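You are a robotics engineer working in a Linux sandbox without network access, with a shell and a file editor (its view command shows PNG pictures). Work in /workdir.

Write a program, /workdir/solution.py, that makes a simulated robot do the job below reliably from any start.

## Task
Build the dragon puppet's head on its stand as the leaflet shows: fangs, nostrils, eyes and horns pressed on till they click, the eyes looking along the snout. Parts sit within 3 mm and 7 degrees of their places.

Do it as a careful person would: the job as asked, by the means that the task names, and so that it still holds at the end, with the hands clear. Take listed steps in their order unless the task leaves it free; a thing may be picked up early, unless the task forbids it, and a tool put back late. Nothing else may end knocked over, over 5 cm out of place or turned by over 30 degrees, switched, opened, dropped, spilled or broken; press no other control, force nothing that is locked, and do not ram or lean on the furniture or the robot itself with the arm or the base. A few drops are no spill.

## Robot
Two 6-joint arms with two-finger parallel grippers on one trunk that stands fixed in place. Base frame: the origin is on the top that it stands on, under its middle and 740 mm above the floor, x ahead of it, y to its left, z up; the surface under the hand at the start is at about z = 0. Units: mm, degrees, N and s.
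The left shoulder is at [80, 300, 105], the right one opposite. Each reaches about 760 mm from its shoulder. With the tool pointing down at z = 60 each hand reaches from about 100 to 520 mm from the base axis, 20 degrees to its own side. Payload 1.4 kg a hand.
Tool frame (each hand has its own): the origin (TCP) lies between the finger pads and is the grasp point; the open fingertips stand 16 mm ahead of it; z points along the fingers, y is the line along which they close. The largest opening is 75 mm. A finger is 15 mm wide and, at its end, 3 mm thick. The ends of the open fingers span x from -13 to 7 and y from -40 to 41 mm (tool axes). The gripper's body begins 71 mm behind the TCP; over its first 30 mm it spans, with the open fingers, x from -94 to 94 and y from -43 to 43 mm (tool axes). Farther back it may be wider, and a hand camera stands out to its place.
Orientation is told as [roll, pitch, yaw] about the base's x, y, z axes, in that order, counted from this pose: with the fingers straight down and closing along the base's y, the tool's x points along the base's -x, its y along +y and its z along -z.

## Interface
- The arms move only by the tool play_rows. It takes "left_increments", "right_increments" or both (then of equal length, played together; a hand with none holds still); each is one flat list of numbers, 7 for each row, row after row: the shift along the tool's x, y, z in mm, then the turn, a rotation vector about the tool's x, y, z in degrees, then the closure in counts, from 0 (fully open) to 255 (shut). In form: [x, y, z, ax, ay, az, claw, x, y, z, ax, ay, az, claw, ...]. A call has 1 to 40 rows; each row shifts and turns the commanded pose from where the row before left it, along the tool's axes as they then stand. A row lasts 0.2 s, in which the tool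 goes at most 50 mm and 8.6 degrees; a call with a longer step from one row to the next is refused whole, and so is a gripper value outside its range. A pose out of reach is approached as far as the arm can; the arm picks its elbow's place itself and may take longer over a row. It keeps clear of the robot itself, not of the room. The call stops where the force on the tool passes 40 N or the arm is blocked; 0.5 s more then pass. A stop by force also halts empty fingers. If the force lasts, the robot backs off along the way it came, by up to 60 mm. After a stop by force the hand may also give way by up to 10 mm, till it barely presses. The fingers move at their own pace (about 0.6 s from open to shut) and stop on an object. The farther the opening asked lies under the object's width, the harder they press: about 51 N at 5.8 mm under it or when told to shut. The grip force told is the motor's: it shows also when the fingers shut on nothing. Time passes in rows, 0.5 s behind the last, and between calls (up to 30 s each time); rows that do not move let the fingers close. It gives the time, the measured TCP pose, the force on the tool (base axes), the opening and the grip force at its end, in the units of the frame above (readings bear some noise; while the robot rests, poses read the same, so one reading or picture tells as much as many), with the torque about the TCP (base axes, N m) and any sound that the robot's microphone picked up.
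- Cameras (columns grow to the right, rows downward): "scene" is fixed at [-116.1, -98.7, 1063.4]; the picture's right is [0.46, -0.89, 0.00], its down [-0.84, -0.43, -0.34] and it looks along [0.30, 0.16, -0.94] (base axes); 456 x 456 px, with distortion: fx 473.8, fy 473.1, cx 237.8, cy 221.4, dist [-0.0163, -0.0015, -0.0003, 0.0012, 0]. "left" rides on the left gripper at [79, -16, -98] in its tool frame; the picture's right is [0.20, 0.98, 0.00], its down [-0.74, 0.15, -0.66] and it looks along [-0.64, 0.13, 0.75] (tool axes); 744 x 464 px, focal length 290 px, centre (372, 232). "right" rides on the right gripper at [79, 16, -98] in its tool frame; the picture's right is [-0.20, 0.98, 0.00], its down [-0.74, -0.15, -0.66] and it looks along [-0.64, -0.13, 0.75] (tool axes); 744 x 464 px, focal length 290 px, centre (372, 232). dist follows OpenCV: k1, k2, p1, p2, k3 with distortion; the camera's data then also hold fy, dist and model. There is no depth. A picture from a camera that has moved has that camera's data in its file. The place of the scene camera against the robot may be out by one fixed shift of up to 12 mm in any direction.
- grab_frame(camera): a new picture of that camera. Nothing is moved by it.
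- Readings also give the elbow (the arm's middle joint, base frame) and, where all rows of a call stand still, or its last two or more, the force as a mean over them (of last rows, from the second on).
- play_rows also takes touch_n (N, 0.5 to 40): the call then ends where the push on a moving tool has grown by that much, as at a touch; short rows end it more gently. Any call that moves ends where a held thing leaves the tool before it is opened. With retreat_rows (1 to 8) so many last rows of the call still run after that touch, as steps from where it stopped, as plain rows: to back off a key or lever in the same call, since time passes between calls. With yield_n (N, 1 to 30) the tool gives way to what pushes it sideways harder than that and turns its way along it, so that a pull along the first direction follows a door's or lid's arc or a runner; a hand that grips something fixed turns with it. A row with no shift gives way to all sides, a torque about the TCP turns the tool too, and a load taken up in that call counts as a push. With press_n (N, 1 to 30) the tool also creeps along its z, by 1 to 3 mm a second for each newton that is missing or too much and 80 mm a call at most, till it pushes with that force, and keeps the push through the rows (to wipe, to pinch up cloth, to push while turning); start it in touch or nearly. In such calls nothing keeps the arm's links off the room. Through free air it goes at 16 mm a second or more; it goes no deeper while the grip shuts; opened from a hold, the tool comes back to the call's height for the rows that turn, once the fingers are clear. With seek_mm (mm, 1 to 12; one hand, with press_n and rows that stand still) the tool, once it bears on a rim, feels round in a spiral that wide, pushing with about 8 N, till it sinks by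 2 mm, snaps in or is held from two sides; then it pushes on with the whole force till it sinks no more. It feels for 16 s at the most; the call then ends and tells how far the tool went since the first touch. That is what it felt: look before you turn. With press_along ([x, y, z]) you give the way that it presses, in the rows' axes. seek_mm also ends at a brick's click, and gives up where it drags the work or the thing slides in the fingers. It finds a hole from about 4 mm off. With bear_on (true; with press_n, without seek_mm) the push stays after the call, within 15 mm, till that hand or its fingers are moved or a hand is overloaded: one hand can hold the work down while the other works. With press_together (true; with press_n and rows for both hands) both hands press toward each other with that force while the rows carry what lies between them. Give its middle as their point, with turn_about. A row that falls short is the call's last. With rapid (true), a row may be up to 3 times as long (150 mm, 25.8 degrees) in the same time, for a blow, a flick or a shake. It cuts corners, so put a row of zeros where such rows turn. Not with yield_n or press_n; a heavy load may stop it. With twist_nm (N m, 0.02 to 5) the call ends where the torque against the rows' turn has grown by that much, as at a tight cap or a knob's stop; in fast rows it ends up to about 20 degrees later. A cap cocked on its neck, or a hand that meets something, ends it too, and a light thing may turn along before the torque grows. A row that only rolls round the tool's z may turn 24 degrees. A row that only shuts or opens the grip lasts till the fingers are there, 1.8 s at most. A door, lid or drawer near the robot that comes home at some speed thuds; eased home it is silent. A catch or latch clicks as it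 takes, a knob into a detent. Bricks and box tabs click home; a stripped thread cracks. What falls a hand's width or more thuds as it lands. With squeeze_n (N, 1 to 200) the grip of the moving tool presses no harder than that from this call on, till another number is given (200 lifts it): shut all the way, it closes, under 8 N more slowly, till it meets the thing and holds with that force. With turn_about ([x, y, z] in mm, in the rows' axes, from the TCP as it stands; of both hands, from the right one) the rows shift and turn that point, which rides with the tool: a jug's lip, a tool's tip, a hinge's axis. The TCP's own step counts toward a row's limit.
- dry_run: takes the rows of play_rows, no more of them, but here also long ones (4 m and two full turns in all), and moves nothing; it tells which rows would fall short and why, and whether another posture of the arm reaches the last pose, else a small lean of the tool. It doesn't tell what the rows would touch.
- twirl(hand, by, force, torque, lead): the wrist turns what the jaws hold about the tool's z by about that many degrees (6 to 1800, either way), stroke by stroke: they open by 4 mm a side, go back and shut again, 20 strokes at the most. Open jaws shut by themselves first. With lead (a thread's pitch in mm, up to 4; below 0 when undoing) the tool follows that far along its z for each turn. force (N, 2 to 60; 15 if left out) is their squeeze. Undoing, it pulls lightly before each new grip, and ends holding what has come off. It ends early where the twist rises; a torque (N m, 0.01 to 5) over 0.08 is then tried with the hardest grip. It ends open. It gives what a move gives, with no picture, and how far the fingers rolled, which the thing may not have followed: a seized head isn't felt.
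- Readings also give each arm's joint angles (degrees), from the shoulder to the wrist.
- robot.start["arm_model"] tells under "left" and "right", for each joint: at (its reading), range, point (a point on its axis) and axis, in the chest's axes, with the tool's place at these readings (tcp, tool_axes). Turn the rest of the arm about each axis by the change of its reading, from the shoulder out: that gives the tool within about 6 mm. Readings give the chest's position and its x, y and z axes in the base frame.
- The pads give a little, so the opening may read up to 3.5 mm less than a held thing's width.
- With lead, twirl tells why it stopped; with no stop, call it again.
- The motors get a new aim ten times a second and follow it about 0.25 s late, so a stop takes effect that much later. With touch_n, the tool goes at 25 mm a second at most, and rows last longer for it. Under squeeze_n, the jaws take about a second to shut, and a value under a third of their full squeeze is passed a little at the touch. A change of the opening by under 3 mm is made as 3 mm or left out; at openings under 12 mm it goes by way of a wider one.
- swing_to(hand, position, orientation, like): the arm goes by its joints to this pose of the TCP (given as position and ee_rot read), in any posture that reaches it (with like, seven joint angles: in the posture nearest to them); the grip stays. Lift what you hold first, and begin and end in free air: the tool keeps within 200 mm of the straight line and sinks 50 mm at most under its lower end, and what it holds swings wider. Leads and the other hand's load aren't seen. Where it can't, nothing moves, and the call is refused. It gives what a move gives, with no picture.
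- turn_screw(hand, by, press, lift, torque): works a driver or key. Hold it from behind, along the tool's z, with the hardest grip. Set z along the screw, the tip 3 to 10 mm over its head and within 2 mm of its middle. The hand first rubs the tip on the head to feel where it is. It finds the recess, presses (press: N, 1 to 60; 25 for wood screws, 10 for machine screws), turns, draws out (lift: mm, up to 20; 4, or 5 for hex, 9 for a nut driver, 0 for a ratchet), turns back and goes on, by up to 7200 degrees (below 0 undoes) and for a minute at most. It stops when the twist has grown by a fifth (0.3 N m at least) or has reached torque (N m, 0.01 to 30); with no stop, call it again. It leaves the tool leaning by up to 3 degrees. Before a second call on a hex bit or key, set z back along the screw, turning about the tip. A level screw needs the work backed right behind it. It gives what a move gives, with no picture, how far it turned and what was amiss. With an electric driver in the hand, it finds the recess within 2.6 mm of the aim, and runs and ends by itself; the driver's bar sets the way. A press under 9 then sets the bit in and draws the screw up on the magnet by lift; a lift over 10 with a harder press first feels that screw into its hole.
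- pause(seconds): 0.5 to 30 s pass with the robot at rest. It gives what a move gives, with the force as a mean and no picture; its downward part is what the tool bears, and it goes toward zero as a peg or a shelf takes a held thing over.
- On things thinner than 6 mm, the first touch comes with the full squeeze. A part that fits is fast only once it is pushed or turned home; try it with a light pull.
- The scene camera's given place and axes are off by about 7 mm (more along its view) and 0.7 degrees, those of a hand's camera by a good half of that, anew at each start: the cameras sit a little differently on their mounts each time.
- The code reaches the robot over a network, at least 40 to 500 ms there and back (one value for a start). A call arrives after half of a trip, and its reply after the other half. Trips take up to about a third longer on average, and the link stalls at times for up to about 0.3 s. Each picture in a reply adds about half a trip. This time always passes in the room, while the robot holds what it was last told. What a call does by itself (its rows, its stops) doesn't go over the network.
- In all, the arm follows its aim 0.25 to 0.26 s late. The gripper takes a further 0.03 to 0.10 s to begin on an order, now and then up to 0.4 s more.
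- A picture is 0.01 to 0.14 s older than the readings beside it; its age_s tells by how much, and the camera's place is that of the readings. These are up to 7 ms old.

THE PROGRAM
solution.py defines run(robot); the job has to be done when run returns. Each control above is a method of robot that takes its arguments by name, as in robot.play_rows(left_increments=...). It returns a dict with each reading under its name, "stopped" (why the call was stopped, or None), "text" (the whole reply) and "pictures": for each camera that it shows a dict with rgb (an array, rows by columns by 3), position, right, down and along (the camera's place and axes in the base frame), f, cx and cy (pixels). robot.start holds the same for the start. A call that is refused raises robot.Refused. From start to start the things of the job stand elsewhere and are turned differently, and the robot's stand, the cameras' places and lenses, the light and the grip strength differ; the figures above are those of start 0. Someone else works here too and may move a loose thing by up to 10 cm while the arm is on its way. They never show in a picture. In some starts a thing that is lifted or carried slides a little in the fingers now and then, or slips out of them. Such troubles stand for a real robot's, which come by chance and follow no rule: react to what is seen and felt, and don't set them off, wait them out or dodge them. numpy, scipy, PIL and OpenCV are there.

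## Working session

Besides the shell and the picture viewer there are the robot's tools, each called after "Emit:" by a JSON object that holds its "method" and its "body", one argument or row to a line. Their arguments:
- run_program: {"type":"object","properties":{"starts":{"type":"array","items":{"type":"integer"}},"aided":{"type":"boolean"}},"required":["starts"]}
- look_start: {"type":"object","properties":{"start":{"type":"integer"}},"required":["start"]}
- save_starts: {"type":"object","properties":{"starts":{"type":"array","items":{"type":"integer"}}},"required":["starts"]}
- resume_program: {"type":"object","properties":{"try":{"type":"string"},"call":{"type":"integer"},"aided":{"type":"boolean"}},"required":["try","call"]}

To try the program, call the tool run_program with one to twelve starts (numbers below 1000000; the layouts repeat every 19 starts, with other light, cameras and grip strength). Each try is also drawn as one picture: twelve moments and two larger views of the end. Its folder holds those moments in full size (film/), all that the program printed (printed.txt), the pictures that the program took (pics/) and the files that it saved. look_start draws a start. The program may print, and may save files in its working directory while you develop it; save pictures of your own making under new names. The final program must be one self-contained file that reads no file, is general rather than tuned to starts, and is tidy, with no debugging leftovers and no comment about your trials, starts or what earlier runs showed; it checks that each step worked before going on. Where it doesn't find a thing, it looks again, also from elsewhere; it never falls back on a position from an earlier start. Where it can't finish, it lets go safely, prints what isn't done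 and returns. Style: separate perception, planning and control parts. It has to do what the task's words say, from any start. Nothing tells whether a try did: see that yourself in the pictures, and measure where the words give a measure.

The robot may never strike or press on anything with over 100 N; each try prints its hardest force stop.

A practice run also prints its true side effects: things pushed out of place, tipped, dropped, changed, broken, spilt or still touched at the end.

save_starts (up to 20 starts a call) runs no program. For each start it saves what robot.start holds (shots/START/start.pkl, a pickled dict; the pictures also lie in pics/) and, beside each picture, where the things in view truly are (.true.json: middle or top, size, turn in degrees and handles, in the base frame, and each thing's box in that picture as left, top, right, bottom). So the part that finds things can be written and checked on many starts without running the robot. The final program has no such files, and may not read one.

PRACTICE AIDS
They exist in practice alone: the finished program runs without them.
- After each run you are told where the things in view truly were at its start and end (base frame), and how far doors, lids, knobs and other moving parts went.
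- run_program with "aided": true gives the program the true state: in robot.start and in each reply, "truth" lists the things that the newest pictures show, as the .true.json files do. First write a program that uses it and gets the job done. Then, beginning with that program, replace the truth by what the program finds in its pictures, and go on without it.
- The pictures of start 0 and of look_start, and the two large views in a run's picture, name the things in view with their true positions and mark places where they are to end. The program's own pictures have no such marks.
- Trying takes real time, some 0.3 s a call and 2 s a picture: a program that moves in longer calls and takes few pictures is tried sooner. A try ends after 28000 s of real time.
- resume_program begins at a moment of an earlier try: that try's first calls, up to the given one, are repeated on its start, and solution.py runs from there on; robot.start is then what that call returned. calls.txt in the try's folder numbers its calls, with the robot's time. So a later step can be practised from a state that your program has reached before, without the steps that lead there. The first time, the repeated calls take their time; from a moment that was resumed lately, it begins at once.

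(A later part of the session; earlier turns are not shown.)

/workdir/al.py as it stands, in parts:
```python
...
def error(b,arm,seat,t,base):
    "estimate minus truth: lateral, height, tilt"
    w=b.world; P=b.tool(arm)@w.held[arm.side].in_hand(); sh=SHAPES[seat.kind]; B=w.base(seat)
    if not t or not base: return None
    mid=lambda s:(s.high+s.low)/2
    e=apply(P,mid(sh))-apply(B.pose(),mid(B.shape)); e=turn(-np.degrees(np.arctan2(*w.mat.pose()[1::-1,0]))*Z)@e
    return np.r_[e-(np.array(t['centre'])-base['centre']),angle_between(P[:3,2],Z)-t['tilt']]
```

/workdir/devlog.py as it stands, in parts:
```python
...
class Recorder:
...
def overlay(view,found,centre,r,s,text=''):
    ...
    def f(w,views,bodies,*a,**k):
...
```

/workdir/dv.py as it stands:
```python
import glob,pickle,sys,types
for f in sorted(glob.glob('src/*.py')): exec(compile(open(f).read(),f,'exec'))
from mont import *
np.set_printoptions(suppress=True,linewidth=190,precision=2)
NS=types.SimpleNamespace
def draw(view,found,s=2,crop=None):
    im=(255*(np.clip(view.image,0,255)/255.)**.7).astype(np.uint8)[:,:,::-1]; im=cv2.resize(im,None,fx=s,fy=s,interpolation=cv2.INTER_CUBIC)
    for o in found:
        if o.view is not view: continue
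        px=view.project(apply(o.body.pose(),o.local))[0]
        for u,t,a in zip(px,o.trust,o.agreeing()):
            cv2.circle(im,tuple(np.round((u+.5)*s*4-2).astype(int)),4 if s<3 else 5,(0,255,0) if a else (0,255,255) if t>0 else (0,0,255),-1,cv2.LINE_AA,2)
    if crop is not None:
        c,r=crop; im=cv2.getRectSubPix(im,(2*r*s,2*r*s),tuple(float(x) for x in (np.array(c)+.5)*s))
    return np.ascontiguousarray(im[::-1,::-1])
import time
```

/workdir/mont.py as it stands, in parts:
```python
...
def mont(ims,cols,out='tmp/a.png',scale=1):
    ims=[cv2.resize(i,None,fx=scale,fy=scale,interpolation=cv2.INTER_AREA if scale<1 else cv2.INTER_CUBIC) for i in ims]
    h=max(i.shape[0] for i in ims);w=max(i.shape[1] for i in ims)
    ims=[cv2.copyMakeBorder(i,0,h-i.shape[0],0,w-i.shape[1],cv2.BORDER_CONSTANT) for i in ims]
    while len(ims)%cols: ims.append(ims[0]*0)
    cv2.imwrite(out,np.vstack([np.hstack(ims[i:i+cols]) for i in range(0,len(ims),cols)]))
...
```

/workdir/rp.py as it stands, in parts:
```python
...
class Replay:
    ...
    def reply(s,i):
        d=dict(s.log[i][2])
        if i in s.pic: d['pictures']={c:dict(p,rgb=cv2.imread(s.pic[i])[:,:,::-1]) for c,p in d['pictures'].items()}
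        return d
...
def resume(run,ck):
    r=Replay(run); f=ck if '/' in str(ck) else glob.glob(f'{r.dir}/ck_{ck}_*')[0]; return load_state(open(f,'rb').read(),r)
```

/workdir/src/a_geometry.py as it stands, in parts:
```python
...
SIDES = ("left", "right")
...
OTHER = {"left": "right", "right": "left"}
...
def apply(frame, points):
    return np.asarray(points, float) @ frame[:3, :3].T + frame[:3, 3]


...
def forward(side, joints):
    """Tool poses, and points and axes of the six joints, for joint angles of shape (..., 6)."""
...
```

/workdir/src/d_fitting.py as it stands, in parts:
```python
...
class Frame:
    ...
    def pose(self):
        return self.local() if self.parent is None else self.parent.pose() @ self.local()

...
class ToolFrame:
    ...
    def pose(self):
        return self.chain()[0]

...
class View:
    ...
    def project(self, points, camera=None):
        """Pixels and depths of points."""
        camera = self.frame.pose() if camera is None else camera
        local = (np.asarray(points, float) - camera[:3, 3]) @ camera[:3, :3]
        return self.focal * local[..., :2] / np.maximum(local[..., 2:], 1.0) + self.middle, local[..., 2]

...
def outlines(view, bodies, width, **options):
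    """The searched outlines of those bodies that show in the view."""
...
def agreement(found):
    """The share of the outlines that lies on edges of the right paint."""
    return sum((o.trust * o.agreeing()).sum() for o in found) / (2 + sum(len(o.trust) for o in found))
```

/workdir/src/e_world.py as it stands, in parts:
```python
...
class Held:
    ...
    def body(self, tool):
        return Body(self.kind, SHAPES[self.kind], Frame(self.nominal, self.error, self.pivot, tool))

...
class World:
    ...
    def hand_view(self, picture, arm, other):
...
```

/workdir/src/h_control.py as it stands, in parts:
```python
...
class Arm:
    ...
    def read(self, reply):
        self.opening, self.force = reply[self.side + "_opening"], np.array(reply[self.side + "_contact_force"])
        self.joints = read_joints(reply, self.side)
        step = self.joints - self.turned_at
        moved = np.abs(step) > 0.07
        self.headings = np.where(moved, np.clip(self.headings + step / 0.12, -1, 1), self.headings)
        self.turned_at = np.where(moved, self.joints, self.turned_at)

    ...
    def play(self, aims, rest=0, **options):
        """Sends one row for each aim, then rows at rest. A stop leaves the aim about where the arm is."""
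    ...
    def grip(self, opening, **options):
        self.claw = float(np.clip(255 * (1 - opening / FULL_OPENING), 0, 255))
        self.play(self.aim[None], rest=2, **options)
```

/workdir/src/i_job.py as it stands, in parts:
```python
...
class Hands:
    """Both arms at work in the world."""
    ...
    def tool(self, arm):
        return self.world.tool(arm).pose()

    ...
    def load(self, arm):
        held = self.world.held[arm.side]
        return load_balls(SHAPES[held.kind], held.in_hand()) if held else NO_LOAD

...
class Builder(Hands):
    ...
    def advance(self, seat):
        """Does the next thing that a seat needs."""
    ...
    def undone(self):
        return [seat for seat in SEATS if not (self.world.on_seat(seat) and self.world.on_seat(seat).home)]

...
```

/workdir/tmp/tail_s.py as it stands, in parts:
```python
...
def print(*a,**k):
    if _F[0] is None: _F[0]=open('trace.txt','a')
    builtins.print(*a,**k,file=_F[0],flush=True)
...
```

```bash
cd /workdir && export OMP_NUM_THREADS=1 OPENBLAS_NUM_THREADS=1 && cat lg.py near.py pc.py ov.py rp.py | head -90; python3 lg.py 026_start7 152 176 tongue | cut -c1-220; python3 ov.py 026_start7 48 176 16
```

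```text
"lg.py RUN lo hi [kind] : calls of a logged try; with a kind, that kind's truth as it changes"
import sys,glob,pickle,numpy as np
np.set_printoptions(suppress=True,linewidth=190,precision=1)
def load(run):
    d=sorted(glob.glob(f'runs/{run}'))[-1]; log=pickle.load(open(d+'/log.pkl','rb'))
    end=max(int(f.split('ck_')[1].split('_')[0]) for f in glob.glob(d+'/ck_*')); return log,end-len(log)
if __name__=='__main__':
    log,first=load(sys.argv[1]); lo,hi=int(sys.argv[2]),int(sys.argv[3]); kinds=sys.argv[4:]; last={}
    for i,(name,k,r) in enumerate(log,first+1):
        if not lo<=i<=hi: continue
        if kinds:
            T=r.get('truth') or []; T=T['things'] if isinstance(T,dict) else T
            for kind in kinds:
                s=' '.join(f"{np.array(t['centre'])}y{t.get('yaw',t.get('turn'))}t{t.get('tilt')}" for t in T if kind in t['name'])
                if s and s!=last.get(kind): print(i,kind,s); last[kind]=s
        elif name=='grab_frame': print(i,'pic',k['camera'][0])
        else:
            key=[a for a in k if 'incr' in a][0]; s=key.split('_')[0]; rows=np.array(k[key]).reshape(-1,7)
            print(i,s[0],len(rows),f"{np.linalg.norm(rows[:,:3],axis=1).sum():.0f}mm",np.array(r[s+'_position']),'o',r[s+'_opening'],'F',np.array(r[s+'_contact_force']).round(),r.get('heard') or '',(r['stopped'] or '')[:60],'REACH' if 'out of reach' in r['text'] else '')
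"near.py RUN call side : model's nearest things at that call (world of the checkpoint before)"
import sys; from rp import *
from lg import load
run,call,side=sys.argv[1],int(sys.argv[2]),sys.argv[3]; log,first=load(run)
ck=max((f for f in glob.glob(f'runs/{run}/ck_*') if int(f.split('ck_')[1].split('_')[0])<=call+int((sys.argv[4:]or[0])[0])),key=lambda f:int(f.split('ck_')[1].split('_')[0]))
b=resume(run,ck); b=b[0] if isinstance(b,tuple) else b; w=b.world
while log[call-first-1][0]!='play_rows': call-=1
for a in b.arms.values(): a.read(log[call-first-1][2])
a=b.arms[side]; T=b.tool(a); print(ck,T[:3,3].round(),T[:3,2].round(2),T[:3,0].round(2),a.joints.round())
sp=b.space(a); balls=hand_balls(side,a.opening); c=apply(T,balls[:,:3])
for body in sp.bodies:
    d=Space(None,[body]).distances(c)-balls[:,3]
    if d.min()<25: print(body.kind,body.centre().round(),(body.shape.high-body.shape.low).round(),d.min().round(1),balls[d.argmin()].round(),c[d.argmin()].round())
"pc.py RUN call.. : the pictures taken at these calls, side by side -> tmp/a.png"
import sys; from rp import *
r=Replay(sys.argv[1]); out=[]
for c in sys.argv[2:]:
    i=min(r.pic,key=lambda i:abs(i+r.first+1-int(c))); im=cv2.imread(r.pic[i])[::-1,::-1].copy()
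    cv2.putText(im,f"{i+r.first+1} {r.log[i][1]['camera']}",(5,18),0,0.6,(255,255,255),2); out.append(cv2.resize(im,(744,464)))
out+=[0*out[0]]*(len(out)%2)
cv2.imwrite('tmp/a.png',np.vstack([np.hstack(out[i:i+2]) for i in range(0,len(out),2)]))
import sys,glob,cv2
from mont import mont
d=sorted(glob.glob(f'runs/{sys.argv[1]}'))[-1] if '/' not in sys.argv[1] else sys.argv[1]
lo,hi=(int(sys.argv[2]),int(sys.argv[3])) if len(sys.argv)>3 else (0,99999)
fs=[f for f in sorted(glob.glob(d+'/ov_*.jpg')) if lo<=int(f.split('ov_')[1][:4])<=hi]
n=int(sys.argv[4]) if len(sys.argv)>4 else 12
fs=fs[-n:]; print(len(fs)); mont([cv2.imread(f) for f in fs],min(4,len(fs)))
"offline replay of a logged try"
from dv import *
exec(compile(open('devlog.py').read(),'devlog.py','exec'))
class Replay:
    class Refused(Exception): pass
    def __init__(s,run):
        s.dir=sorted(glob.glob(f'runs/{run}'))[-1]; s.log=pickle.load(open(s.dir+'/log.pkl','rb')); s.n=0
        s.end=max(int(f.split('ck_')[1].split('_')[0]) for f in glob.glob(s.dir+'/ck_*')); s.first=s.end-len(s.log)
        s.pics=sorted(glob.glob(s.dir+'/pics/*.png'),key=lambda f:int(f.split('/')[-1].split('_')[0])); grabs=[i for i,l in enumerate(s.log) if l[0]=='grab_frame']
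        s.pic=dict(zip(grabs,s.pics[len(s.pics)-len(grabs):]))
    def reply(s,i):
        d=dict(s.log[i][2])
        if i in s.pic: d['pictures']={c:dict(p,rgb=cv2.imread(s.pic[i])[:,:,::-1]) for c,p in d['pictures'].items()}
        return d
    def __getattr__(s,name):
        def g(**k):
            i=s.n-s.first
            if i>=len(s.log) or s.log[i][0]!=name: raise EOFError(f'replay diverged at {s.n}')
            s.n+=1; return s.reply(i)
        return g
def resume(run,ck):
    r=Replay(run); f=ck if '/' in str(ck) else glob.glob(f'{r.dir}/ck_{ck}_*')[0]; return load_state(open(f,'rb').read(),r)
152 tongue [255. 425.  14.]y-90.0t0
16
```

View /workdir/tmp/a.png

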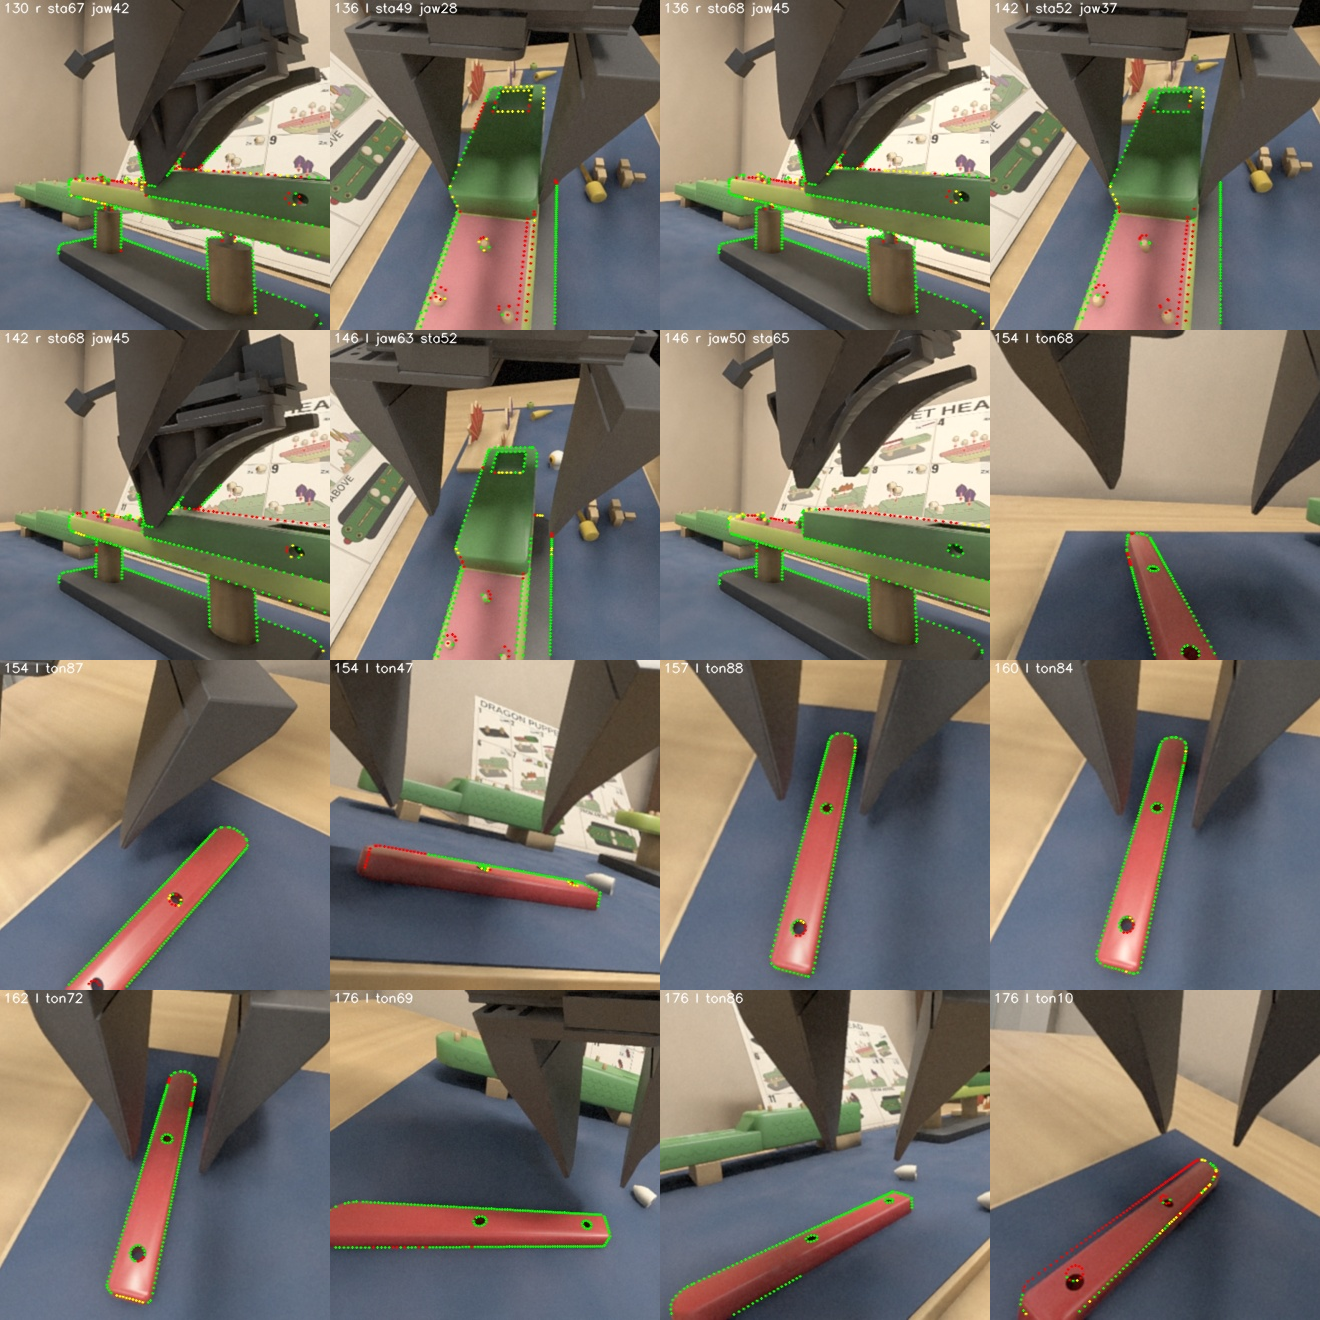

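```bash
cd /workdir && export OMP_NUM_THREADS=1 OPENBLAS_NUM_THREADS=1 && cat src/d_fitting.py
```

```text
# ======================================================================
# Perception: fitting outlines to the edges in pictures
# ======================================================================

class Unknown:
    """Numbers to be estimated, with what is believed of them beforehand."""

    def __init__(self, spread, expected=0.0):
        spread = np.asarray(spread, float)
        self.weight = np.diag(spread ** -2.0)
        self.expected = expected + np.zeros(len(spread))
        self.value = self.expected.copy()
        self.covariance = np.diag(spread ** 2.0)

    def hold(self, loosening):
        """Takes the estimate as the belief from now on, less sure by the given spread."""
        self.expected = self.value.copy()
        self.weight = np.linalg.inv(self.covariance + np.diag(np.square(loosening)))


def twists(axes, points):
    """Motion (turn, shift of the origin) for one degree about each axis through its point."""
    return np.radians(np.vstack([axes.T, np.cross(points, axes).T]))


def slides(axes):
    return np.vstack([np.zeros((3, len(axes))), axes.T])


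class Frame:
    """A pose that may ride on a parent, and may be off by an unknown turn about a pivot and a shift."""

    def __init__(self, nominal, error=None, pivot=(0, 0, 0), parent=None):
        self.nominal, self.error, self.parent = nominal, error, parent
        self.pivot = apply(nominal, pivot)

    def local(self):
        if self.error is None:
            return self.nominal
        return shifted(turned_about(self.nominal, turn(self.error.value[:3]), self.pivot), self.error.value[3:])

    def pose(self):
        return self.local() if self.parent is None else self.parent.pose() @ self.local()

    def rates(self):
        """For each unknown, how the frame moves with it."""
        out = [] if self.parent is None else self.parent.rates()
        if self.error is not None:
            above = np.eye(4) if self.parent is None else self.parent.pose()
            axes = above[:3, :3].T
            pivot = apply(above, self.pivot + self.error.value[3:])
            out = out + [(self.error, np.hstack([twists(axes, pivot), slides(axes)]))]
        return out


class ArmErrors:
    """How an arm and its camera truly lie against their readings."""

    def __init__(self, side, mount):
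        self.side, self.mount = side, mount
        self.offsets = Unknown([1.5, 1.5, 1.5, 4.0, 3.0, 6.0])
        self.footing = Unknown([1.0, 1.0, 0.01, 15.0, 15.0, 10.0])
        self.sag = Unknown([0.001, 0.02, 0.02, 0.08, 0.08, 0.001], [0, 0.04, 0.03, 0.25, 0.25, 0])
        self.slack = Unknown([0.05, 0.03, 0.001, 0.07, 0.07, 0.05], [0.11, 0.02, 0, 0.21, 0.2, 0.02])
        self.flange = Unknown([0.7, 0.7, 0.7])
        self.seating = Unknown([0.4, 0.4, 0.4, 3.0, 3.0, 3.0])
        self.ground = Frame(np.eye(4), self.footing, arm_base(side))
        self.unknowns = [self.offsets, self.footing, self.sag, self.slack, self.flange, self.seating]

    def loading(self, joints, headings=0.0):
        """Each joint's load, and to which side of its backlash (-1 to 1) the load or its last move has put it."""
        load = weight_torques(self.side, joints)
        return load, np.tanh(load / 0.25 - headings * np.array([3.0, 1.0, 0.0, 0.2, 0.2, 2.0]))

    def bend(self, load, lean):
        return self.offsets.value + self.sag.value * load + self.slack.value * lean

    def chain(self, true_joints):
        ground = self.ground.pose()
        tool, points, axes = forward(self.side, true_joints)
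        return ground @ tool @ pose(None, self.flange.value), apply(ground, points), axes @ ground[:3, :3].T

    def chain_at(self, joints):
        """Tool poses and joint places for readings of the joints."""
        return self.chain(joints + self.bend(*self.loading(joints)))

    def joints_for(self, tools, headings=0.0):
        """The readings at which the tool truly has these poses."""
        true_joints = backward(self.side, inverse(self.ground.pose()) @ tools @ pose(None, -self.flange.value))
        return true_joints - self.bend(*self.loading(true_joints - self.offsets.value - self.sag.value * weight_torques(self.side, true_joints), headings))


class ToolFrame:
    """The true pose of a tool at one reading of its joints."""

    def __init__(self, errors, joints, headings, play=0.0, spread=0.08):
        self.errors, self.joints, self.headings = errors, joints, headings
        self.load, self.lean = errors.loading(joints, headings)
        self.play = Unknown([spread] * 6, play)
        self.cache = None, None

    def chain(self):
        joints = self.joints + self.errors.bend(self.load, self.lean) + self.play.value
        key = np.r_[joints, self.errors.footing.value, self.errors.flange.value].tobytes()
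        if self.cache[0] != key:
            self.cache = key, self.errors.chain(joints)
        return self.cache[1]

    def pose(self):
        return self.chain()[0]

    def readings_for(self, tools):
        """The readings that take the tool from here through some nearby poses."""
        rough = self.errors.joints_for(tools, self.headings) - self.play.value
        headings, out = self.headings, []
        for before, after in zip([self.joints, *rough], rough):
            headings = np.clip(headings + (after - before) / 0.12, -1, 1)
            out.append(headings)
        return self.errors.joints_for(tools, np.array(out)) - self.play.value

    def rates(self):
        tool, points, axes = self.chain()
        e, joint = self.errors, twists(axes, points)
        return e.ground.rates() + [(e.offsets, joint), (e.sag, joint * self.load), (e.slack, joint * self.lean),
                                   (e.flange, slides(tool[:3, :3].T)), (self.play, joint)]


class Body:
    """A shape at a place.

    A part also has the merit with which it was recognised, and tells whether its pose is sure,
    on which seat it sits, how far it stands out of that and whether it is home there.
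    """
    merit, sure, seat, rise, home = 0.0, True, None, 0.0, False

    def __init__(self, kind, shape, frame):
        self.kind, self.shape, self.frame = kind, shape, frame

    def pose(self):
        return self.frame.pose()

    def centre(self):
        return apply(self.pose(), self.shape.centre)


def tint(colour):
    """Redness and blueness against green, and brightness, all as logarithms."""
    log = np.log(colour + 4.0)
    return np.stack([log[..., 0] - log[..., 1], log[..., 2] - log[..., 1], np.log(colour.mean(-1) + 4.0)], -1)


def likeness(tints, paint):
    """How much (0 to 1) tints look like a paint."""
    (red, blue), end, width, darkest, brightest = PAINTS[paint]
    a, b, light = tints[..., 0] - red, tints[..., 1] - blue, tints[..., 2]
    da, db = end[0] - red, end[1] - blue
    share = np.clip((a * da + b * db) / (da * da + db * db), 0, 1)
    beyond = np.maximum(0, np.maximum(math.log(darkest) - light, light - math.log(brightest + 4)))
    distance = ((a - share * da) ** 2 + (b - share * db) ** 2) / width ** 2 + (beyond / 0.3) ** 2
    return 1 / (1 + distance * distance * distance)


class View:
    """A picture with its camera's frame and the bodies that were there when it was taken."""

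    def __init__(self, image, focal, middle, frame, bodies=(), tool=None):
        self.image, self.focal, self.middle = image, focal, np.asarray(middle, float)
        self.frame, self.bodies, self.tool = frame, list(bodies), tool
        self.size, self.focus = np.array(image.shape[1::-1]), None

    def eye(self):
        return self.frame.pose()[:3, 3]

    def project(self, points, camera=None):
        """Pixels and depths of points."""
        camera = self.frame.pose() if camera is None else camera
        local = (np.asarray(points, float) - camera[:3, 3]) @ camera[:3, :3]
        return self.focal * local[..., :2] / np.maximum(local[..., 2:], 1.0) + self.middle, local[..., 2]

    def interest(self, points):
        """How much (0 to 1) each point matters: if the view has a focus, those near it matter most."""
        return 1.0 if self.focus is None else 0.1 + 0.9 / (1 + (norm(points - self.focus) / 35) ** 4)

    def frames(self, pixels, depth, border=4):
        return (depth > 15) & (pixels >= border).all(-1) & (pixels < self.size - 1 - border).all(-1)

    def colours(self, pixels):
        shape = pixels.shape[:-1]
        if not pixels.size:
            return np.zeros(shape + (3,), np.float32)
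        maps = pixels.reshape(-1, shape[-1], 2).astype(np.float32)
        return cv2.remap(self.image, maps, None, cv2.INTER_LINEAR, borderMode=cv2.BORDER_REPLICATE).reshape(shape + (3,))


def hidden(eye, points, placed, skip=None, owners=None):
    """Which points cannot be seen from eye; placed lists (shape, pose). A point's own hull is passed over."""
    out = np.zeros(len(points), bool)
    lengths = norm(points - eye)
    rays = (points - eye) / lengths[:, None]

    def near(centre, radius):
        along = np.clip(rays @ (centre - eye), 0, lengths)
        return norm(eye + rays * along[:, None] - centre) < radius

    for index, (shape, frame) in enumerate(placed):
        close = near(apply(frame, shape.centre), shape.radius) & ~out
        if not close.any():
            continue
        back = inverse(frame)
        local, local_eye = apply(back, points), apply(back, eye)
        for number, hull in enumerate(shape.hulls):
            test = close & ~out
            if len(shape.hulls) > 1:
                test &= near(apply(frame, hull.centre), hull.radius)
            if index == skip:
                test &= owners != number
            if test.any():
                out[test] = hull.blocks(local_eye, local[test])
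    return out


def spread_over(lengths, step, most):
    """Evenly spread places on pieces of these lengths laid end to end: on which piece each is, and how far along it."""
    ends = np.cumsum(np.r_[0, lengths])
    step = max(step, ends[-1] / most)
    along = np.arange(step / 2, ends[-1], step)
    piece = np.searchsorted(ends, along) - 1
    return piece, (along - ends[piece]) / lengths[piece]


class Outline:
    """Points on the visible outline of a body in a view, and the picture's edges next to them."""

    def __init__(self, view, body, placed, spacing=3.0, most=260):
        self.view, self.body = view, body
        camera, frame = view.frame.pose(), body.pose()
        eye = apply(inverse(frame), camera[:3, 3])
        features = body.shape.hulls + body.shape.marks
        pieces = [feature.outline(eye) + (number,) for number, feature in enumerate(features) if feature.paint]
        start, end, inside = (np.vstack([piece[k] for piece in pieces]) for k in range(3))
        owner = np.concatenate([np.full(len(piece[0]), piece[3]) for piece in pieces])
        sight = (start + end) / 2 - eye
        lengths = view.focal * norm(np.cross(end - start, sight)) / np.maximum((sight * sight).sum(1), 100.0)
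        edge, share = spread_over(lengths, spacing / 2, 8 * most)
        local = start[edge] + (end - start)[edge] * share[:, None]
        points = apply(frame, local)
        pixels, depth = view.project(points, camera)
        keep = np.unique(spread_over(view.frames(pixels, depth) * view.interest(points), 2.0, most)[0])
        start, end, inside, owner = (each[edge[keep]] for each in (start, end, inside, owner))
        local, points, pixels, depth = local[keep], points[keep], pixels[keep], depth[keep]
        outward = unit(np.cross(end - start, local - eye))
        outward = (outward * np.where(((local - inside) * outward).sum(1) < 0, -1, 1)[:, None]) @ frame[:3, :3].T
        lifted = points + 1.2 * unit(camera[:3, 3] - points)
        aside = outward * (1.6 * depth / view.focal * (owner < len(body.shape.hulls)))[:, None]
        own = next((k for k, (shape, other) in enumerate(placed) if shape is body.shape and np.array_equal(other, frame)), None)
        shown = ~hidden(camera[:3, 3], np.vstack([lifted + aside, lifted - aside]), placed, own, np.tile(owner, 2)).reshape(2, -1).any(0)
        self.local, self.pixels = local[shown], pixels[shown]
        self.normals = unit((outward[shown] @ camera[:3, :3])[:, :2])
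        self.paints = np.array([feature.paint or "" for feature in features])[owner[shown]]
        self.offsets, self.trust = np.zeros((2, shown.sum()))

    def search(self, width):
        """Finds, across the outline, the likeliest edge that has the body's paint on its inner side."""
        if not len(self.local):
            return self
        grain = 0.5 if width < 7 else 1.0
        steps = np.arange(-math.ceil(width) - 3, math.ceil(width) + 3.01, grain)
        lines = self.pixels[:, None] + self.normals[:, None] * steps[:, None]
        along = (self.normals @ [[0, 1], [-1, 0]])[:, None] * 0.8
        colour = sum(self.view.colours(lines + k * along) for k in (-1, 0, 1)) / 3
        one, two = int(1 / grain), int(2 / grain)
        change = np.zeros_like(colour)
        change[:, one:-one] = colour[:, 2 * one:] - colour[:, :-2 * one]
        grey = change.mean(-1, keepdims=True)
        strength = np.sqrt(0.7 * grey[..., 0] ** 2 + ((change - grey) ** 2).sum(-1))
        tints, like = tint(colour), np.zeros(strength.shape)
        for paint in set(self.paints):
            like[self.paints == paint] = likeness(tints[self.paints == paint], paint)
        # In the shade, white takes on the tint of the table.
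        like[self.paints == "white"] += 0.5 * likeness(tints[self.paints == "white"], "shaded")
        core = slice(two, -two)
        inner = np.minimum(np.maximum(like[:, :-2 * two], like[:, two - one:-two - one] * 0.5), 1)
        outer = np.minimum(like[:, 2 * two:], 1)
        contrast = strength[:, core] / (colour[:, core].mean(-1) + 40)
        peak = ((strength[:, core] >= strength[:, two - 1:-two - 1])
                & (strength[:, core] > strength[:, two + 1:len(steps) - two + 1]))
        quality = peak * inner * (1 - 0.6 * outer) * contrast ** 2 / (contrast ** 2 + 0.1 ** 2)
        best = (quality * np.exp(-0.5 * (steps[core] / (0.7 * width)) ** 2)).argmax(1)
        rows = np.arange(len(best))
        low, mid, high = (strength[rows, best + two + k * one] for k in (-1, 0, 1))
        self.offsets = steps[best + two] + np.clip(0.5 * (low - high) / np.minimum(low - 2 * mid + high, -1e-6), -0.6, 0.6)
        self.trust = np.where(quality[rows, best] > 0.12, quality[rows, best], 0)
        self.targets = self.pixels + self.normals * self.offsets[:, None]
        return self

    def misfit(self):
        """How far the outline lies beyond the edges (pixels), and how that grows as the body moves."""
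        camera = self.view.frame.pose()
        points = apply(self.body.pose(), self.local)
        pixels, depth = self.view.project(points, camera)
        flat = (pixels - self.view.middle) / self.view.focal
        pull = np.c_[self.normals, -(self.normals * flat).sum(1)] * (self.view.focal / np.maximum(depth, 1))[:, None]
        pull = pull @ camera[:3, :3].T
        return ((pixels - self.targets) * self.normals).sum(1), np.c_[np.cross(points, pull), pull]

    def agreeing(self, within=1.2):
        return (self.trust > 0) & (np.abs(self.offsets) < within)


def outlines(view, bodies, width, **options):
    """The searched outlines of those bodies that show in the view."""
    placed = [(body.shape, body.pose()) for body in view.bodies]
    camera, out = view.frame.pose(), []
    for body in bodies:
        if body not in view.bodies:
            continue
        local = apply(inverse(camera), body.centre())
        if (np.abs(local[:2]) - 1.6 * body.shape.radius < local[2] * view.size / view.focal * 0.55).all():
            outline = Outline(view, body, placed, **options)
            if len(outline.local):
                out.append(outline.search(width))
    return out


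class Equations:
    """Normal equations of a least-squares step in some unknowns."""

    def __init__(self, unknowns):
        self.unknowns = list({id(unknown): unknown for unknown in unknowns}.values())
        ends = np.cumsum([0] + [len(unknown.value) for unknown in self.unknowns])
        self.slots = {id(u): slice(a, b) for u, a, b in zip(self.unknowns, ends, ends[1:])}
        self.matrix, self.gradient = np.zeros((ends[-1], ends[-1])), np.zeros(ends[-1])
        for unknown in self.unknowns:
            slot = self.slots[id(unknown)]
            self.matrix[slot, slot] = unknown.weight
            self.gradient[slot] = unknown.weight @ (unknown.value - unknown.expected)

    def motion(self, frame):
        out = np.zeros((6, len(self.gradient)))
        for unknown, rate in frame.rates():
            if id(unknown) in self.slots:
                out[:, self.slots[id(unknown)]] += rate
        return out

    def add(self, misfit, rows, weights, motion):
        used = np.nonzero(np.abs(motion).max(0) > 1e-9)[0]
        motion, weighted = motion[:, used], rows.T * weights
        self.matrix[np.ix_(used, used)] += motion.T @ (weighted @ rows) @ motion
        self.gradient[used] += motion.T @ (weighted @ misfit)

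    def solve(self):
        covariance = np.linalg.inv(self.matrix)
        step = -covariance @ self.gradient
        for unknown in self.unknowns:
            slot = self.slots[id(unknown)]
            unknown.value = unknown.value + step[slot]
            unknown.covariance = covariance[slot, slot]


def edge_weights(outline, misfit, scale):
    """Weights of an outline's edges. Their errors are alike, so many count for less than their number."""
    weights = outline.trust / (1 + (misfit / scale) ** 2) ** 2
    return weights / (0.35 ** 2 + 0.1 * scale ** 2) / (1 + weights.sum() / 60)


def adjust(views, bodies, unknowns, widths=(6, 4, 2.5, 2), **options):
    """Moves the unknowns till the outlines of the bodies lie on the edges of the views."""
    found = []
    for width in widths:
        found = [outline for view in views for outline in outlines(view, bodies, width, **options)]
        for scale in (width, 0.6 * width, 0.4 * width):
            equations = Equations(unknowns)
            cameras = {id(view): equations.motion(view.frame) for view in views}
            for outline in found:
                misfit, rows = outline.misfit()
                motion = equations.motion(outline.body.frame) - cameras[id(outline.view)]
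                equations.add(misfit, rows, edge_weights(outline, misfit, scale), motion)
            equations.solve()
    for outline in found:
        outline.offsets = -outline.misfit()[0]
    return found


def best_start(views, bodies, error, starts, widths=(10, 6, 4, 2.5)):
    """Fits an error from several starts. Another than the first is believed only if it is clearly better."""
    believed, options = error.expected, []
    for start in starts:
        error.expected = error.value = believed + start
        found = adjust(views, bodies, [error], widths, most=150)
        options.append((sum((o.trust * o.agreeing() - 0.15).sum() for o in found), error.value))
    support, value = max(options, key=lambda option: option[0])
    if support > 1.3 * max(options[0][0], 0) + 6:
        error.expected = error.value = value
    else:
        error.expected, error.value = believed, options[0][1]


def gone(found, view, body):
    """Whether a view that should show a body shows nothing of it."""
    own = [outline for outline in found if outline.view is view and outline.body is body]
    return sum(len(outline.trust) for outline in own) > 15 and agreement(own) < 0.04


def agreement(found):
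    """The share of the outlines that lies on edges of the right paint."""
    return sum((o.trust * o.agreeing()).sum() for o in found) / (2 + sum(len(o.trust) for o in found))
```

```bash
cd /workdir && export OMP_NUM_THREADS=1 OPENBLAS_NUM_THREADS=1 && cat > tmp/c1.py <<'EOF'
import sys; from rp import *
for run in sys.argv[1:]:
    d=sorted(glob.glob(f'runs/{run}'))[-1]; cks=sorted(glob.glob(d+'/ck_*'),key=lambda f:int(f.split('ck_')[1].split('_')[0]))
    b=resume(run,cks[0])[0]; w=b.world
    for s in SIDES:
        e=w.errors[s]; print(run[4:],s[0],'off',e.offsets.value.round(1),'foot',e.footing.value.round(1),'seat',e.seating.value.round(1))
EOF
PYTHONPATH=. python3 tmp/c1.py 026_start7 026_start15 025_start7 025_start15 025_start1 025_start2 025_start3 025_start5 025_start8 025_start9 025_start10 025_start13 025_start16 025_start17
```

```text
Traceback (most recent call last):
  File "/workdir/tmp/c1.py", line 1, in <module>
    import sys; from rp import *
                ^^^^^^^^^^^^^^^^
  File "/workdir/rp.py", line 2, in <module>
    from dv import *
  File "/workdir/dv.py", line 2, in <module>
    for f in sorted(glob.glob('src/*.py')): exec(compile(open(f).read(),f,'exec'))
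                                            ~~~~^^^^^^^^^^^^^^^^^^^^^^^^^^^^^^^^^^
  File "src/a_geometry.py", line 12, in <module>
    import cv2
ModuleNotFoundError: No module named 'cv2'
```

```bash
cd /workdir && export OMP_NUM_THREADS=1 OPENBLAS_NUM_THREADS=1; PYTHONPATH=.:$PYTHONPATH python3 tmp/c1.py 026_start7 026_start15 025_start7 025_start15 025_start1 025_start2 025_start3 025_start5 025_start8 025_start9 025_start10 025_start13 025_start16 025_start17
```

```text
start7 l off [0.4 0.5 0.6 0.4 0.3 1.4] foot [-0.  -1.1 -0.  -3.1  5.7 -2.4] seat [-0.5  0.3 -0.7 -1.9  0.9 -0.6]
start7 r off [-0.2  0.2 -0.3  3.7 -0.8  0.6] foot [-0.2 -0.7 -0.   5.1  1.5 -5. ] seat [ 0.1  0.2 -0.2  0.2 -1.7  5.3]
start15 l off [-0.2  0.1 -0.1  1.   0.3  0.5] foot [ 0.1 -0.6  0.  12.5 -1.  -1.2] seat [ 0.1 -0.1 -0.1 -4.8  5.1  0.2]
start15 r off [ 0.5  0.2  0.6 -1.4  0.3 -4.4] foot [ 0.1 -1.1  0.   9.6  1.6  0.5] seat [ 0.4 -0.5  0.   2.2 -2.2 -1.5]
start7 l off [0.5 0.4 0.1 0.9 0.4 1.5] foot [ 0.  -1.  -0.  -3.9  4.9 -4.4] seat [-0.5  0.2 -0.7 -1.8  0.8 -0.5]
start7 r off [-0.2 -0.   0.4  3.2 -0.8  0.7] foot [-0.1 -0.6 -0.   3.5  1.4 -2.8] seat [ 0.1  0.2 -0.2  0.1 -1.9  5.3]
start15 l off [0. 0. 0. 0. 0. 0.] foot [0. 0. 0. 0. 0. 0.] seat [0. 0. 0. 0. 0. 0.]
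start15 r off [0. 0. 0. 0. 0. 0.] foot [0. 0. 0. 0. 0. 0.] seat [0. 0. 0. 0. 0. 0.]
start1 l off [ 0.5  0.5 -0.3  0.6  1.2 -1.5] foot [ 0.  -1.1 -0.  -2.6 -4.1 -2.5] seat [-0.3  0.1  0.2 -0.  -0.6 -1.3]
start1 r off [ 0.3 -0.1 -0.  -1.9  1.6  3.2] foot [  0.1  -0.8   0.  -13.   -1.4  -1.2] seat [-0.1  0.3 -0.  -0.3  0.5  0.5]
start2 l off [-0.6 -0.3  0.2  1.3 -0.1 -0.1] foot [ 0.1 -0.4  0.   0.2 -1.  -2.3] seat [-0.1  0.3  0.1  4.6 -1.2 -6.3]
start2 r off [ 0.7  0.3 -0.4 -1.8  0.5 -1.8] foot [-0.1 -0.6  0.  -9.6  0.9 -0.7] seat [-0.2  0.3 -0.5  0.2  2.2 -1.3]
start3 l off [-0.1  0.5  0.2 -2.2  0.9  3. ] foot [  0.1  -1.1   0.  -15.8   3.3   0.4] seat [-0.1 -0.  -0.1 -6.8  3.3 -1.9]
start3 r off [ 0.6 -0.   0.9  0.2  0.9  2.6] foot [ 0.2 -0.9  0.  -1.2  3.3  0.5] seat [-0.3  0.2 -0.1 -2.6  1.1 -0.6]
start5 l off [ 0.1  0.4 -0.4 -4.6 -0.5  4.7] foot [  0.   -0.8  -0.  -23.4  -1.1  -0.2] seat [-0.4 -0.2  0.1 -4.2 -0.9  1. ]
start5 r off [0.1 0.4 0.1 2.5 1.4 1.9] foot [-0.2 -1.1  0.   4.1 -4.3 -3.1] seat [-0.1  0.2 -0.4 -1.7 -4.2  2.3]
start8 l off [0. 0. 0. 0. 0. 0.] foot [0. 0. 0. 0. 0. 0.] seat [0. 0. 0. 0. 0. 0.]
start8 r off [0. 0. 0. 0. 0. 0.] foot [0. 0. 0. 0. 0. 0.] seat [0. 0. 0. 0. 0. 0.]
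start9 l off [ 0.4 -0.3  0.1 -4.6 -1.3  0.6] foot [ 0.   0.  -0.   0.3 -3.4  3.1] seat [-0.  -0.2  0.5 -6.4 -0.9  3.3]
start9 r off [-0.5  1.3  0.   2.3  1.6  2.4] foot [ 0.2 -2.  -0.  17.5 -3.9 -3.2] seat [-0.4  0.4 -0.1  1.9  2.3 -1.9]
start10 l off [ 0.3  0.2  0.2  1.8  1.9 -1.8] foot [ 0.  -0.9 -0.  13.1 -4.5 -2.3] seat [-0.2  0.2 -0.   1.4  3.3  1.3]
start10 r off [ 0.1  0.2  0.   1.  -0.5  6. ] foot [ 0.1 -1.   0.  12.1 -6.  -3.3] seat [-0.2 -0.4  0.2  1.   0.4  0.7]
start13 l off [-0.3 -0.1  0.4 -1.4  0.   0.2] foot [ -0.1  -0.6   0.  -10.4  -5.5   0.3] seat [-0.1  0.5  0.2 -4.3 -2.7  4.6]
start13 r off [-0.1  0.4  0.2  1.2 -2.1  6.1] foot [ -0.2  -1.1  -0.    3.7 -11.2  -2.6] seat [ 0.2 -0.1 -0.3  2.5 -2.8 -3.7]
start16 l off [ 0.2  0.6 -0.3  1.6 -0.7 -2.1] foot [-0.1 -1.2 -0.  21.6 -9.2 -3.2] seat [-0.2  0.1 -0.1 -2.4  2.6  5. ]
start16 r off [ 0.   0.4 -0.1 -1.6  1.1  3. ] foot [ 0.2 -1.   0.   4.3 -9.9 -1.1] seat [-0.2  0.3 -0.2  2.9 -4.5 -1.7]
start17 l off [ 0.2  0.3  0.4 -1.3  1.5  2. ] foot [ 0.  -0.9 -0.   5.9 -7.8  0.8] seat [ 0.1  0.1 -0.  -4.2  2.7 -1.5]
start17 r off [-0.1  0.3  0.1  2.1 -0.8  1.1] foot [-0.1 -0.7 -0.  19.7 -8.2 -2. ] seat [ 0.2 -0.1 -0.2 -0.3  2.  -0.3]
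```

```bash
cd /workdir && export OMP_NUM_THREADS=1 OPENBLAS_NUM_THREADS=1 && python3 lg.py 026_start7 154 168; python3 lg.py 026_start7 54 70;  python3 lg.py 026_start7 416 426; python3 pc.py 026_start7 160 162 420 422
```

```text
154 pic l
155 l 3 0mm [246.8 456.1  54.6] o 30.5 F [-0. -0. -0.]   
156 l 35 181mm [254.6 422.6  61.8] o 30.5 F [0. 0. 1.]   
157 pic l
158 l 13 22mm [253.4 426.4  48. ] o 30.5 F [-0.  1.  0.]   
159 l 5 4mm [255.1 424.1  47.5] o 30.5 F [ 1.  0. -0.]   
160 pic l
161 l 9 15mm [254.4 423.9  35.6] o 30.5 F [-1.  1. -0.]   
162 pic l
163 l 4 1mm [254.7 421.9  35.8] o 30.5 F [-2.  0. -0.]   
164 l 4 3mm [256.8 423.4  37.2] o 30.5 F [-1. -1.  0.]   
165 l 4 3mm [256.1 422.3  36.4] o 30.5 F [-2. -0.  0.]   
166 l 4 0mm [255.7 422.6  36.4] o 30.5 F [1. 1. 0.]   
167 l 3 0mm [256.  422.3  36.4] o 0.0 F [-0.  0. -0.]   
168 l 3 0mm [255.8 422.5  36.4] o 30.0 F [ 0. -0. -0.]   
54 pic l
55 l 3 0mm [352.3 250.4  75.2] o 66.1 F [ 0. -0. -1.]   
56 l 29 205mm [341.6 378.   69.4] o 66.1 F [2. 0. 0.]   
57 pic l
58 l 3 0mm [341.6 378.   69.3] o 66.1 F [0. 1. 1.]   
59 l 13 30mm [341.6 381.7  95.1] o 66.1 F [ 0.  0. -0.]   
60 l 23 62mm [335.8 349.9 120.6] o 66.1 F [-1.  1. -1.]   
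61 pic l
62 l 20 56mm [327.5 327.1  87.3] o 66.1 F [ 1. -0. -0.]   
63 pic l
64 l 37 360mm [320.1 367.6  88.6] o 66.1 F [-0.  0.  0.]   
65 pic l
66 l 3 0mm [320.1 367.4  88.4] o 70.0 F [ 0. -1.  0.]   
67 l 28 102mm [363.  358.1  79.5] o 70.0 F [ 0.  1. -1.]   
68 pic l
69 l 10 24mm [365.7 361.3  64.5] o 70.0 F [-1. -1.  1.]   
70 l 5 1mm [365.7 361.9  62.9] o 70.0 F [-0.  0. -0.]   
416 l 3 0mm [307.8 300.3  64.5] o 26.0 F [-1.  1.  1.]   
417 l 40 571mm [291.6 319.  103.1] o 26.0 F [-0.  0.  1.]   
418 l 6 37mm [291.6 318.5  65.5] o 26.0 F [ 1. -0. -0.]   
419 pic l
420 l 14 27mm [291.8 320.1  46.3] o 26.0 F [0. 0. 1.]   
421 l 5 5mm [290.  322.5  45.9] o 26.0 F [-0. -0. -1.]   
422 pic l
423 l 10 16mm [287.4 319.9  35.8] o 26.0 F [ 1.  0. -0.]   
424 l 5 3mm [288.8 321.6  36.2] o 26.0 F [-1. -0.  1.]   
425 l 4 2mm [288.8 321.4  34.3] o 26.0 F [-0. -0.  0.]   
426 l 4 2mm [288.4 321.1  34.7] o 26.0 F [ 0.  0. -1.]   
```

View /workdir/tmp/a.png

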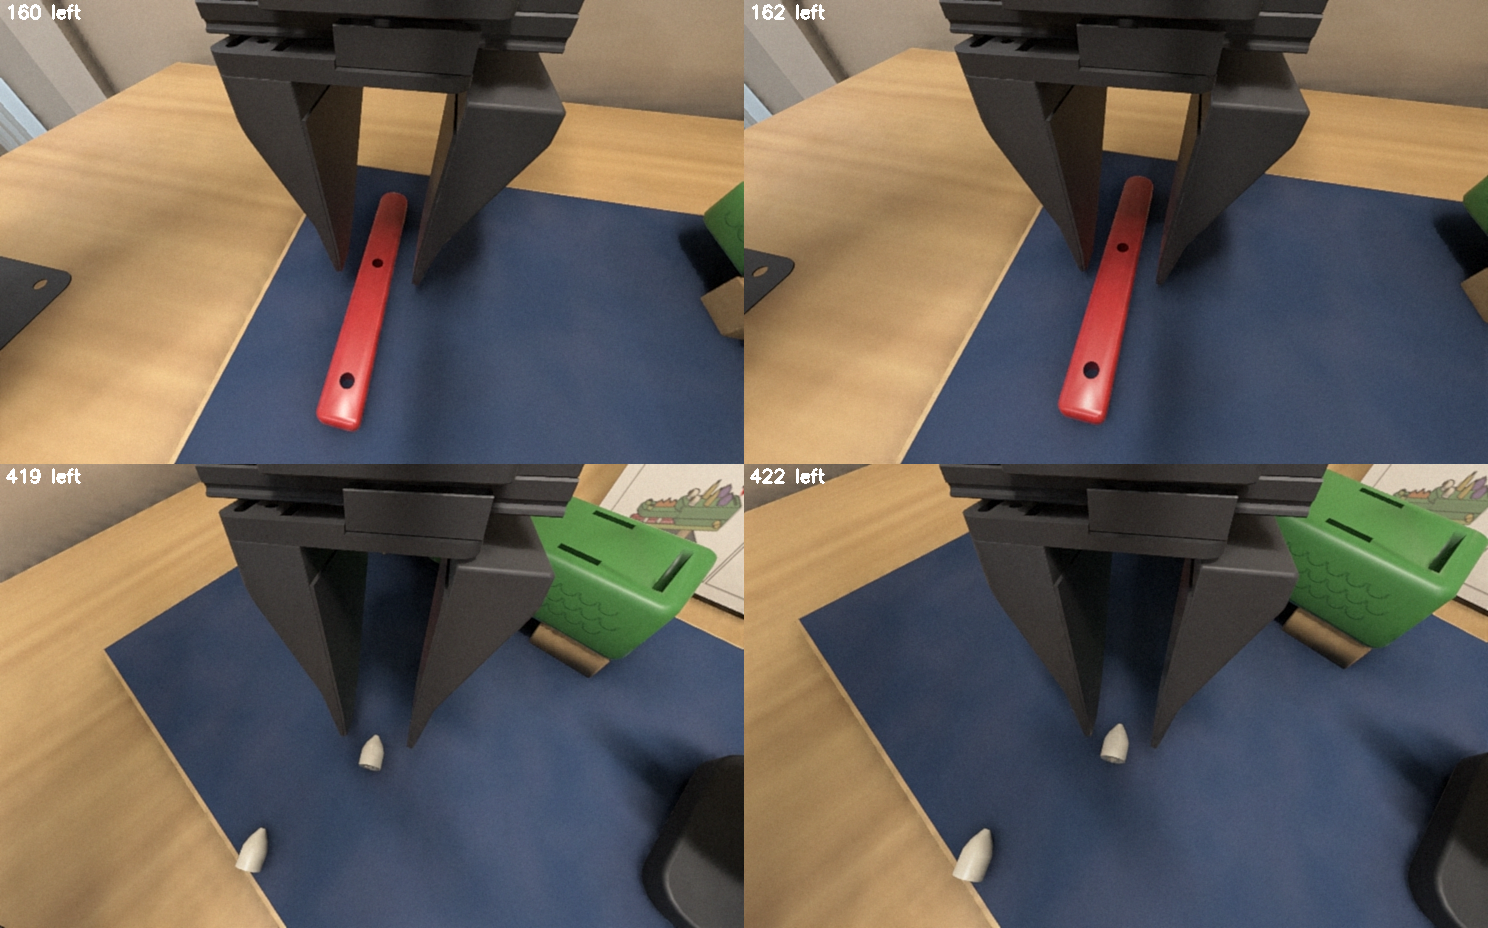

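```bash
cd /workdir && export OMP_NUM_THREADS=1 OPENBLAS_NUM_THREADS=1 && ls runs/026_start7/ck_* | head -8 && cat > tmp/c2.py <<'EOF'
import sys; from rp import *
b=resume('026_start7',sys.argv[1])[0]; w=b.world
co=Hands.close_on
def close_on(h,arm,body,start,grip,views):
    print('grip',grip.tools.round(2)); print('body',body.pose()[:3,3].round(1),'start',start[:3,3].round(1),'mat',w.mat.pose()[:3,3].round(1))
    try: co(h,arm,body,start,grip,views)
    finally: print('end body',body.pose()[:3,3].round(1),body.frame.error.value.round(1))
Hands.close_on=close_on
gl=Hands.glide
def glide(h,arm,corners,*a,**k):
    gl(h,arm,corners,*a,**k); print(h.rig.robot.n,'goal',corners[-1][:3,3].round(1),'got',h.tool(arm)[:3,3].round(1),'read',forward(arm.side,arm.joints)[0][:3,3].round(1),'play',w.tool(arm).play.value.round(2),arm.joints.round())
Hands.glide=glide
try: b.advance(b.undone()[0])
except Exception as e: print(repr(e))
EOF
PYTHONPATH=.:$PYTHONPATH python3 tmp/c2.py 146
```

```text
runs/026_start7/ck_146_s1.bin
runs/026_start7/ck_169_s1.bin
runs/026_start7/ck_192_s1.bin
runs/026_start7/ck_218_s1.bin
runs/026_start7/ck_229_s1.bin
runs/026_start7/ck_251_s1.bin
runs/026_start7/ck_294_s1.bin
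runs/026_start7/ck_315_s2.bin
REVIEW tongue79/1.0
grip [[-1.   -0.    0.   -0.5 ]
 [ 0.   -1.   -0.    0.  ]
 [ 0.   -0.    1.   -9.23]
 [ 0.    0.    0.    1.  ]]
body [246.8 426.1   9.1] start [247.  426.1  18.2] mat [340.6  97.6   9. ]
159 goal [246.6 426.   39.3] got [246.2 427.7  39.1] read [255.1 424.1  47.5] play [ 0.01  0.05  0.12  0.08 -0.07  0.01] [-41.  -2. 125.  55.  90.  48.]
161 goal [246.5 426.4  27.5] got [246.3 426.2  27. ] read [254.4 423.9  35.6] play [ 0.    0.1   0.14  0.05 -0.09  0.03] [-41.  -2. 127.  52.  89.  48.]
166 goal [246.7 426.2  27.6] got [247.1 425.8  27.8] read [255.7 422.6  36.4] play [-0.07  0.09  0.14  0.06 -0.06  0.05] [-40.  -2. 127.  53.  90.  48.]
169 goal [246.5 425.8  55.8] got [247.  426.3  55.3] read [255.2 422.   63.8] play [-0.05  0.07  0.11  0.04 -0.04  0.03] [-40.  -4. 122.  59.  90.  48.]
end body [247.1 426.7   9.3] [-0.  -3.   0.   0.1  0.6  0.2]
Trouble('the tongue is not in the grip')
```

```bash
cd /workdir && export OMP_NUM_THREADS=1 OPENBLAS_NUM_THREADS=1 && for k in 0 7 13 15 3; do python3 -c "
import json
for c in ('left','right'):
    j=json.load(open('shots/$k/pics/000_%s.json'%c)); print($k,c,{a:b for a,b in j.items() if a not in ('position','right','down','along')})"; done; cat > tmp/c3.py <<'EOF'
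import sys; from rp import *
from mont import mont
run=sys.argv[1]; b=resume(run,sys.argv[2])[0]; w=b.world; r=b.rig.robot; out=[]
for c in map(int,sys.argv[3:]):
    for i in range(c):
        if r.log[i][0]=='play_rows':
            for a in b.arms.values(): a.read(r.log[i][2])
    d=r.reply(c-1); s=r.log[c-1][1]['camera']; v=w.hand_view(d['pictures'][s],b.arms[s],b.arms[OTHER[s]])
    f=outlines(v,v.hand[:2],4); print(c,s,b.arms[s].opening,[(round(agreement([o]),2),len(o.trust)) for o in f])
    px=v.project(apply(v.tool.pose(),[0,0,0]))[0]; out.append(overlay(v,f,px,110,500,str(c)))
mont(out,3)
EOF
PYTHONPATH=.:$PYTHONPATH python3 tmp/c3.py 026_start7 146 150 162 422
```

```text
0 left {'f': 289.6, 'cx': 372.0, 'cy': 232.0, 'age_s': 0.022}
0 right {'f': 289.6, 'cx': 372.0, 'cy': 232.0, 'age_s': 0.033}
7 left {'f': 289.6, 'cx': 372.0, 'cy': 232.0, 'age_s': 0.037}
7 right {'f': 289.6, 'cx': 372.0, 'cy': 232.0, 'age_s': 0.018}
13 left {'f': 289.6, 'cx': 372.0, 'cy': 232.0, 'age_s': 0.043}
13 right {'f': 289.6, 'cx': 372.0, 'cy': 232.0, 'age_s': 0.035}
15 left {'f': 289.6, 'cx': 372.0, 'cy': 232.0, 'age_s': 0.033}
15 right {'f': 289.6, 'cx': 372.0, 'cy': 232.0, 'age_s': 0.019}
3 left {'f': 289.6, 'cx': 372.0, 'cy': 232.0, 'age_s': 0.03}
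3 right {'f': 289.6, 'cx': 372.0, 'cy': 232.0, 'age_s': 0.015}Traceback (most recent call last):
  File "/workdir/tmp/c3.py", line 8, in <module>
    d=r.reply(c-1); s=r.log[c-1][1]['camera']; v=w.hand_view(d['pictures'][s],b.arms[s],b.arms[OTHER[s]])
                      ~~~~~~~~~~~~~^^^^^^^^^^
KeyError: 'camera'
```

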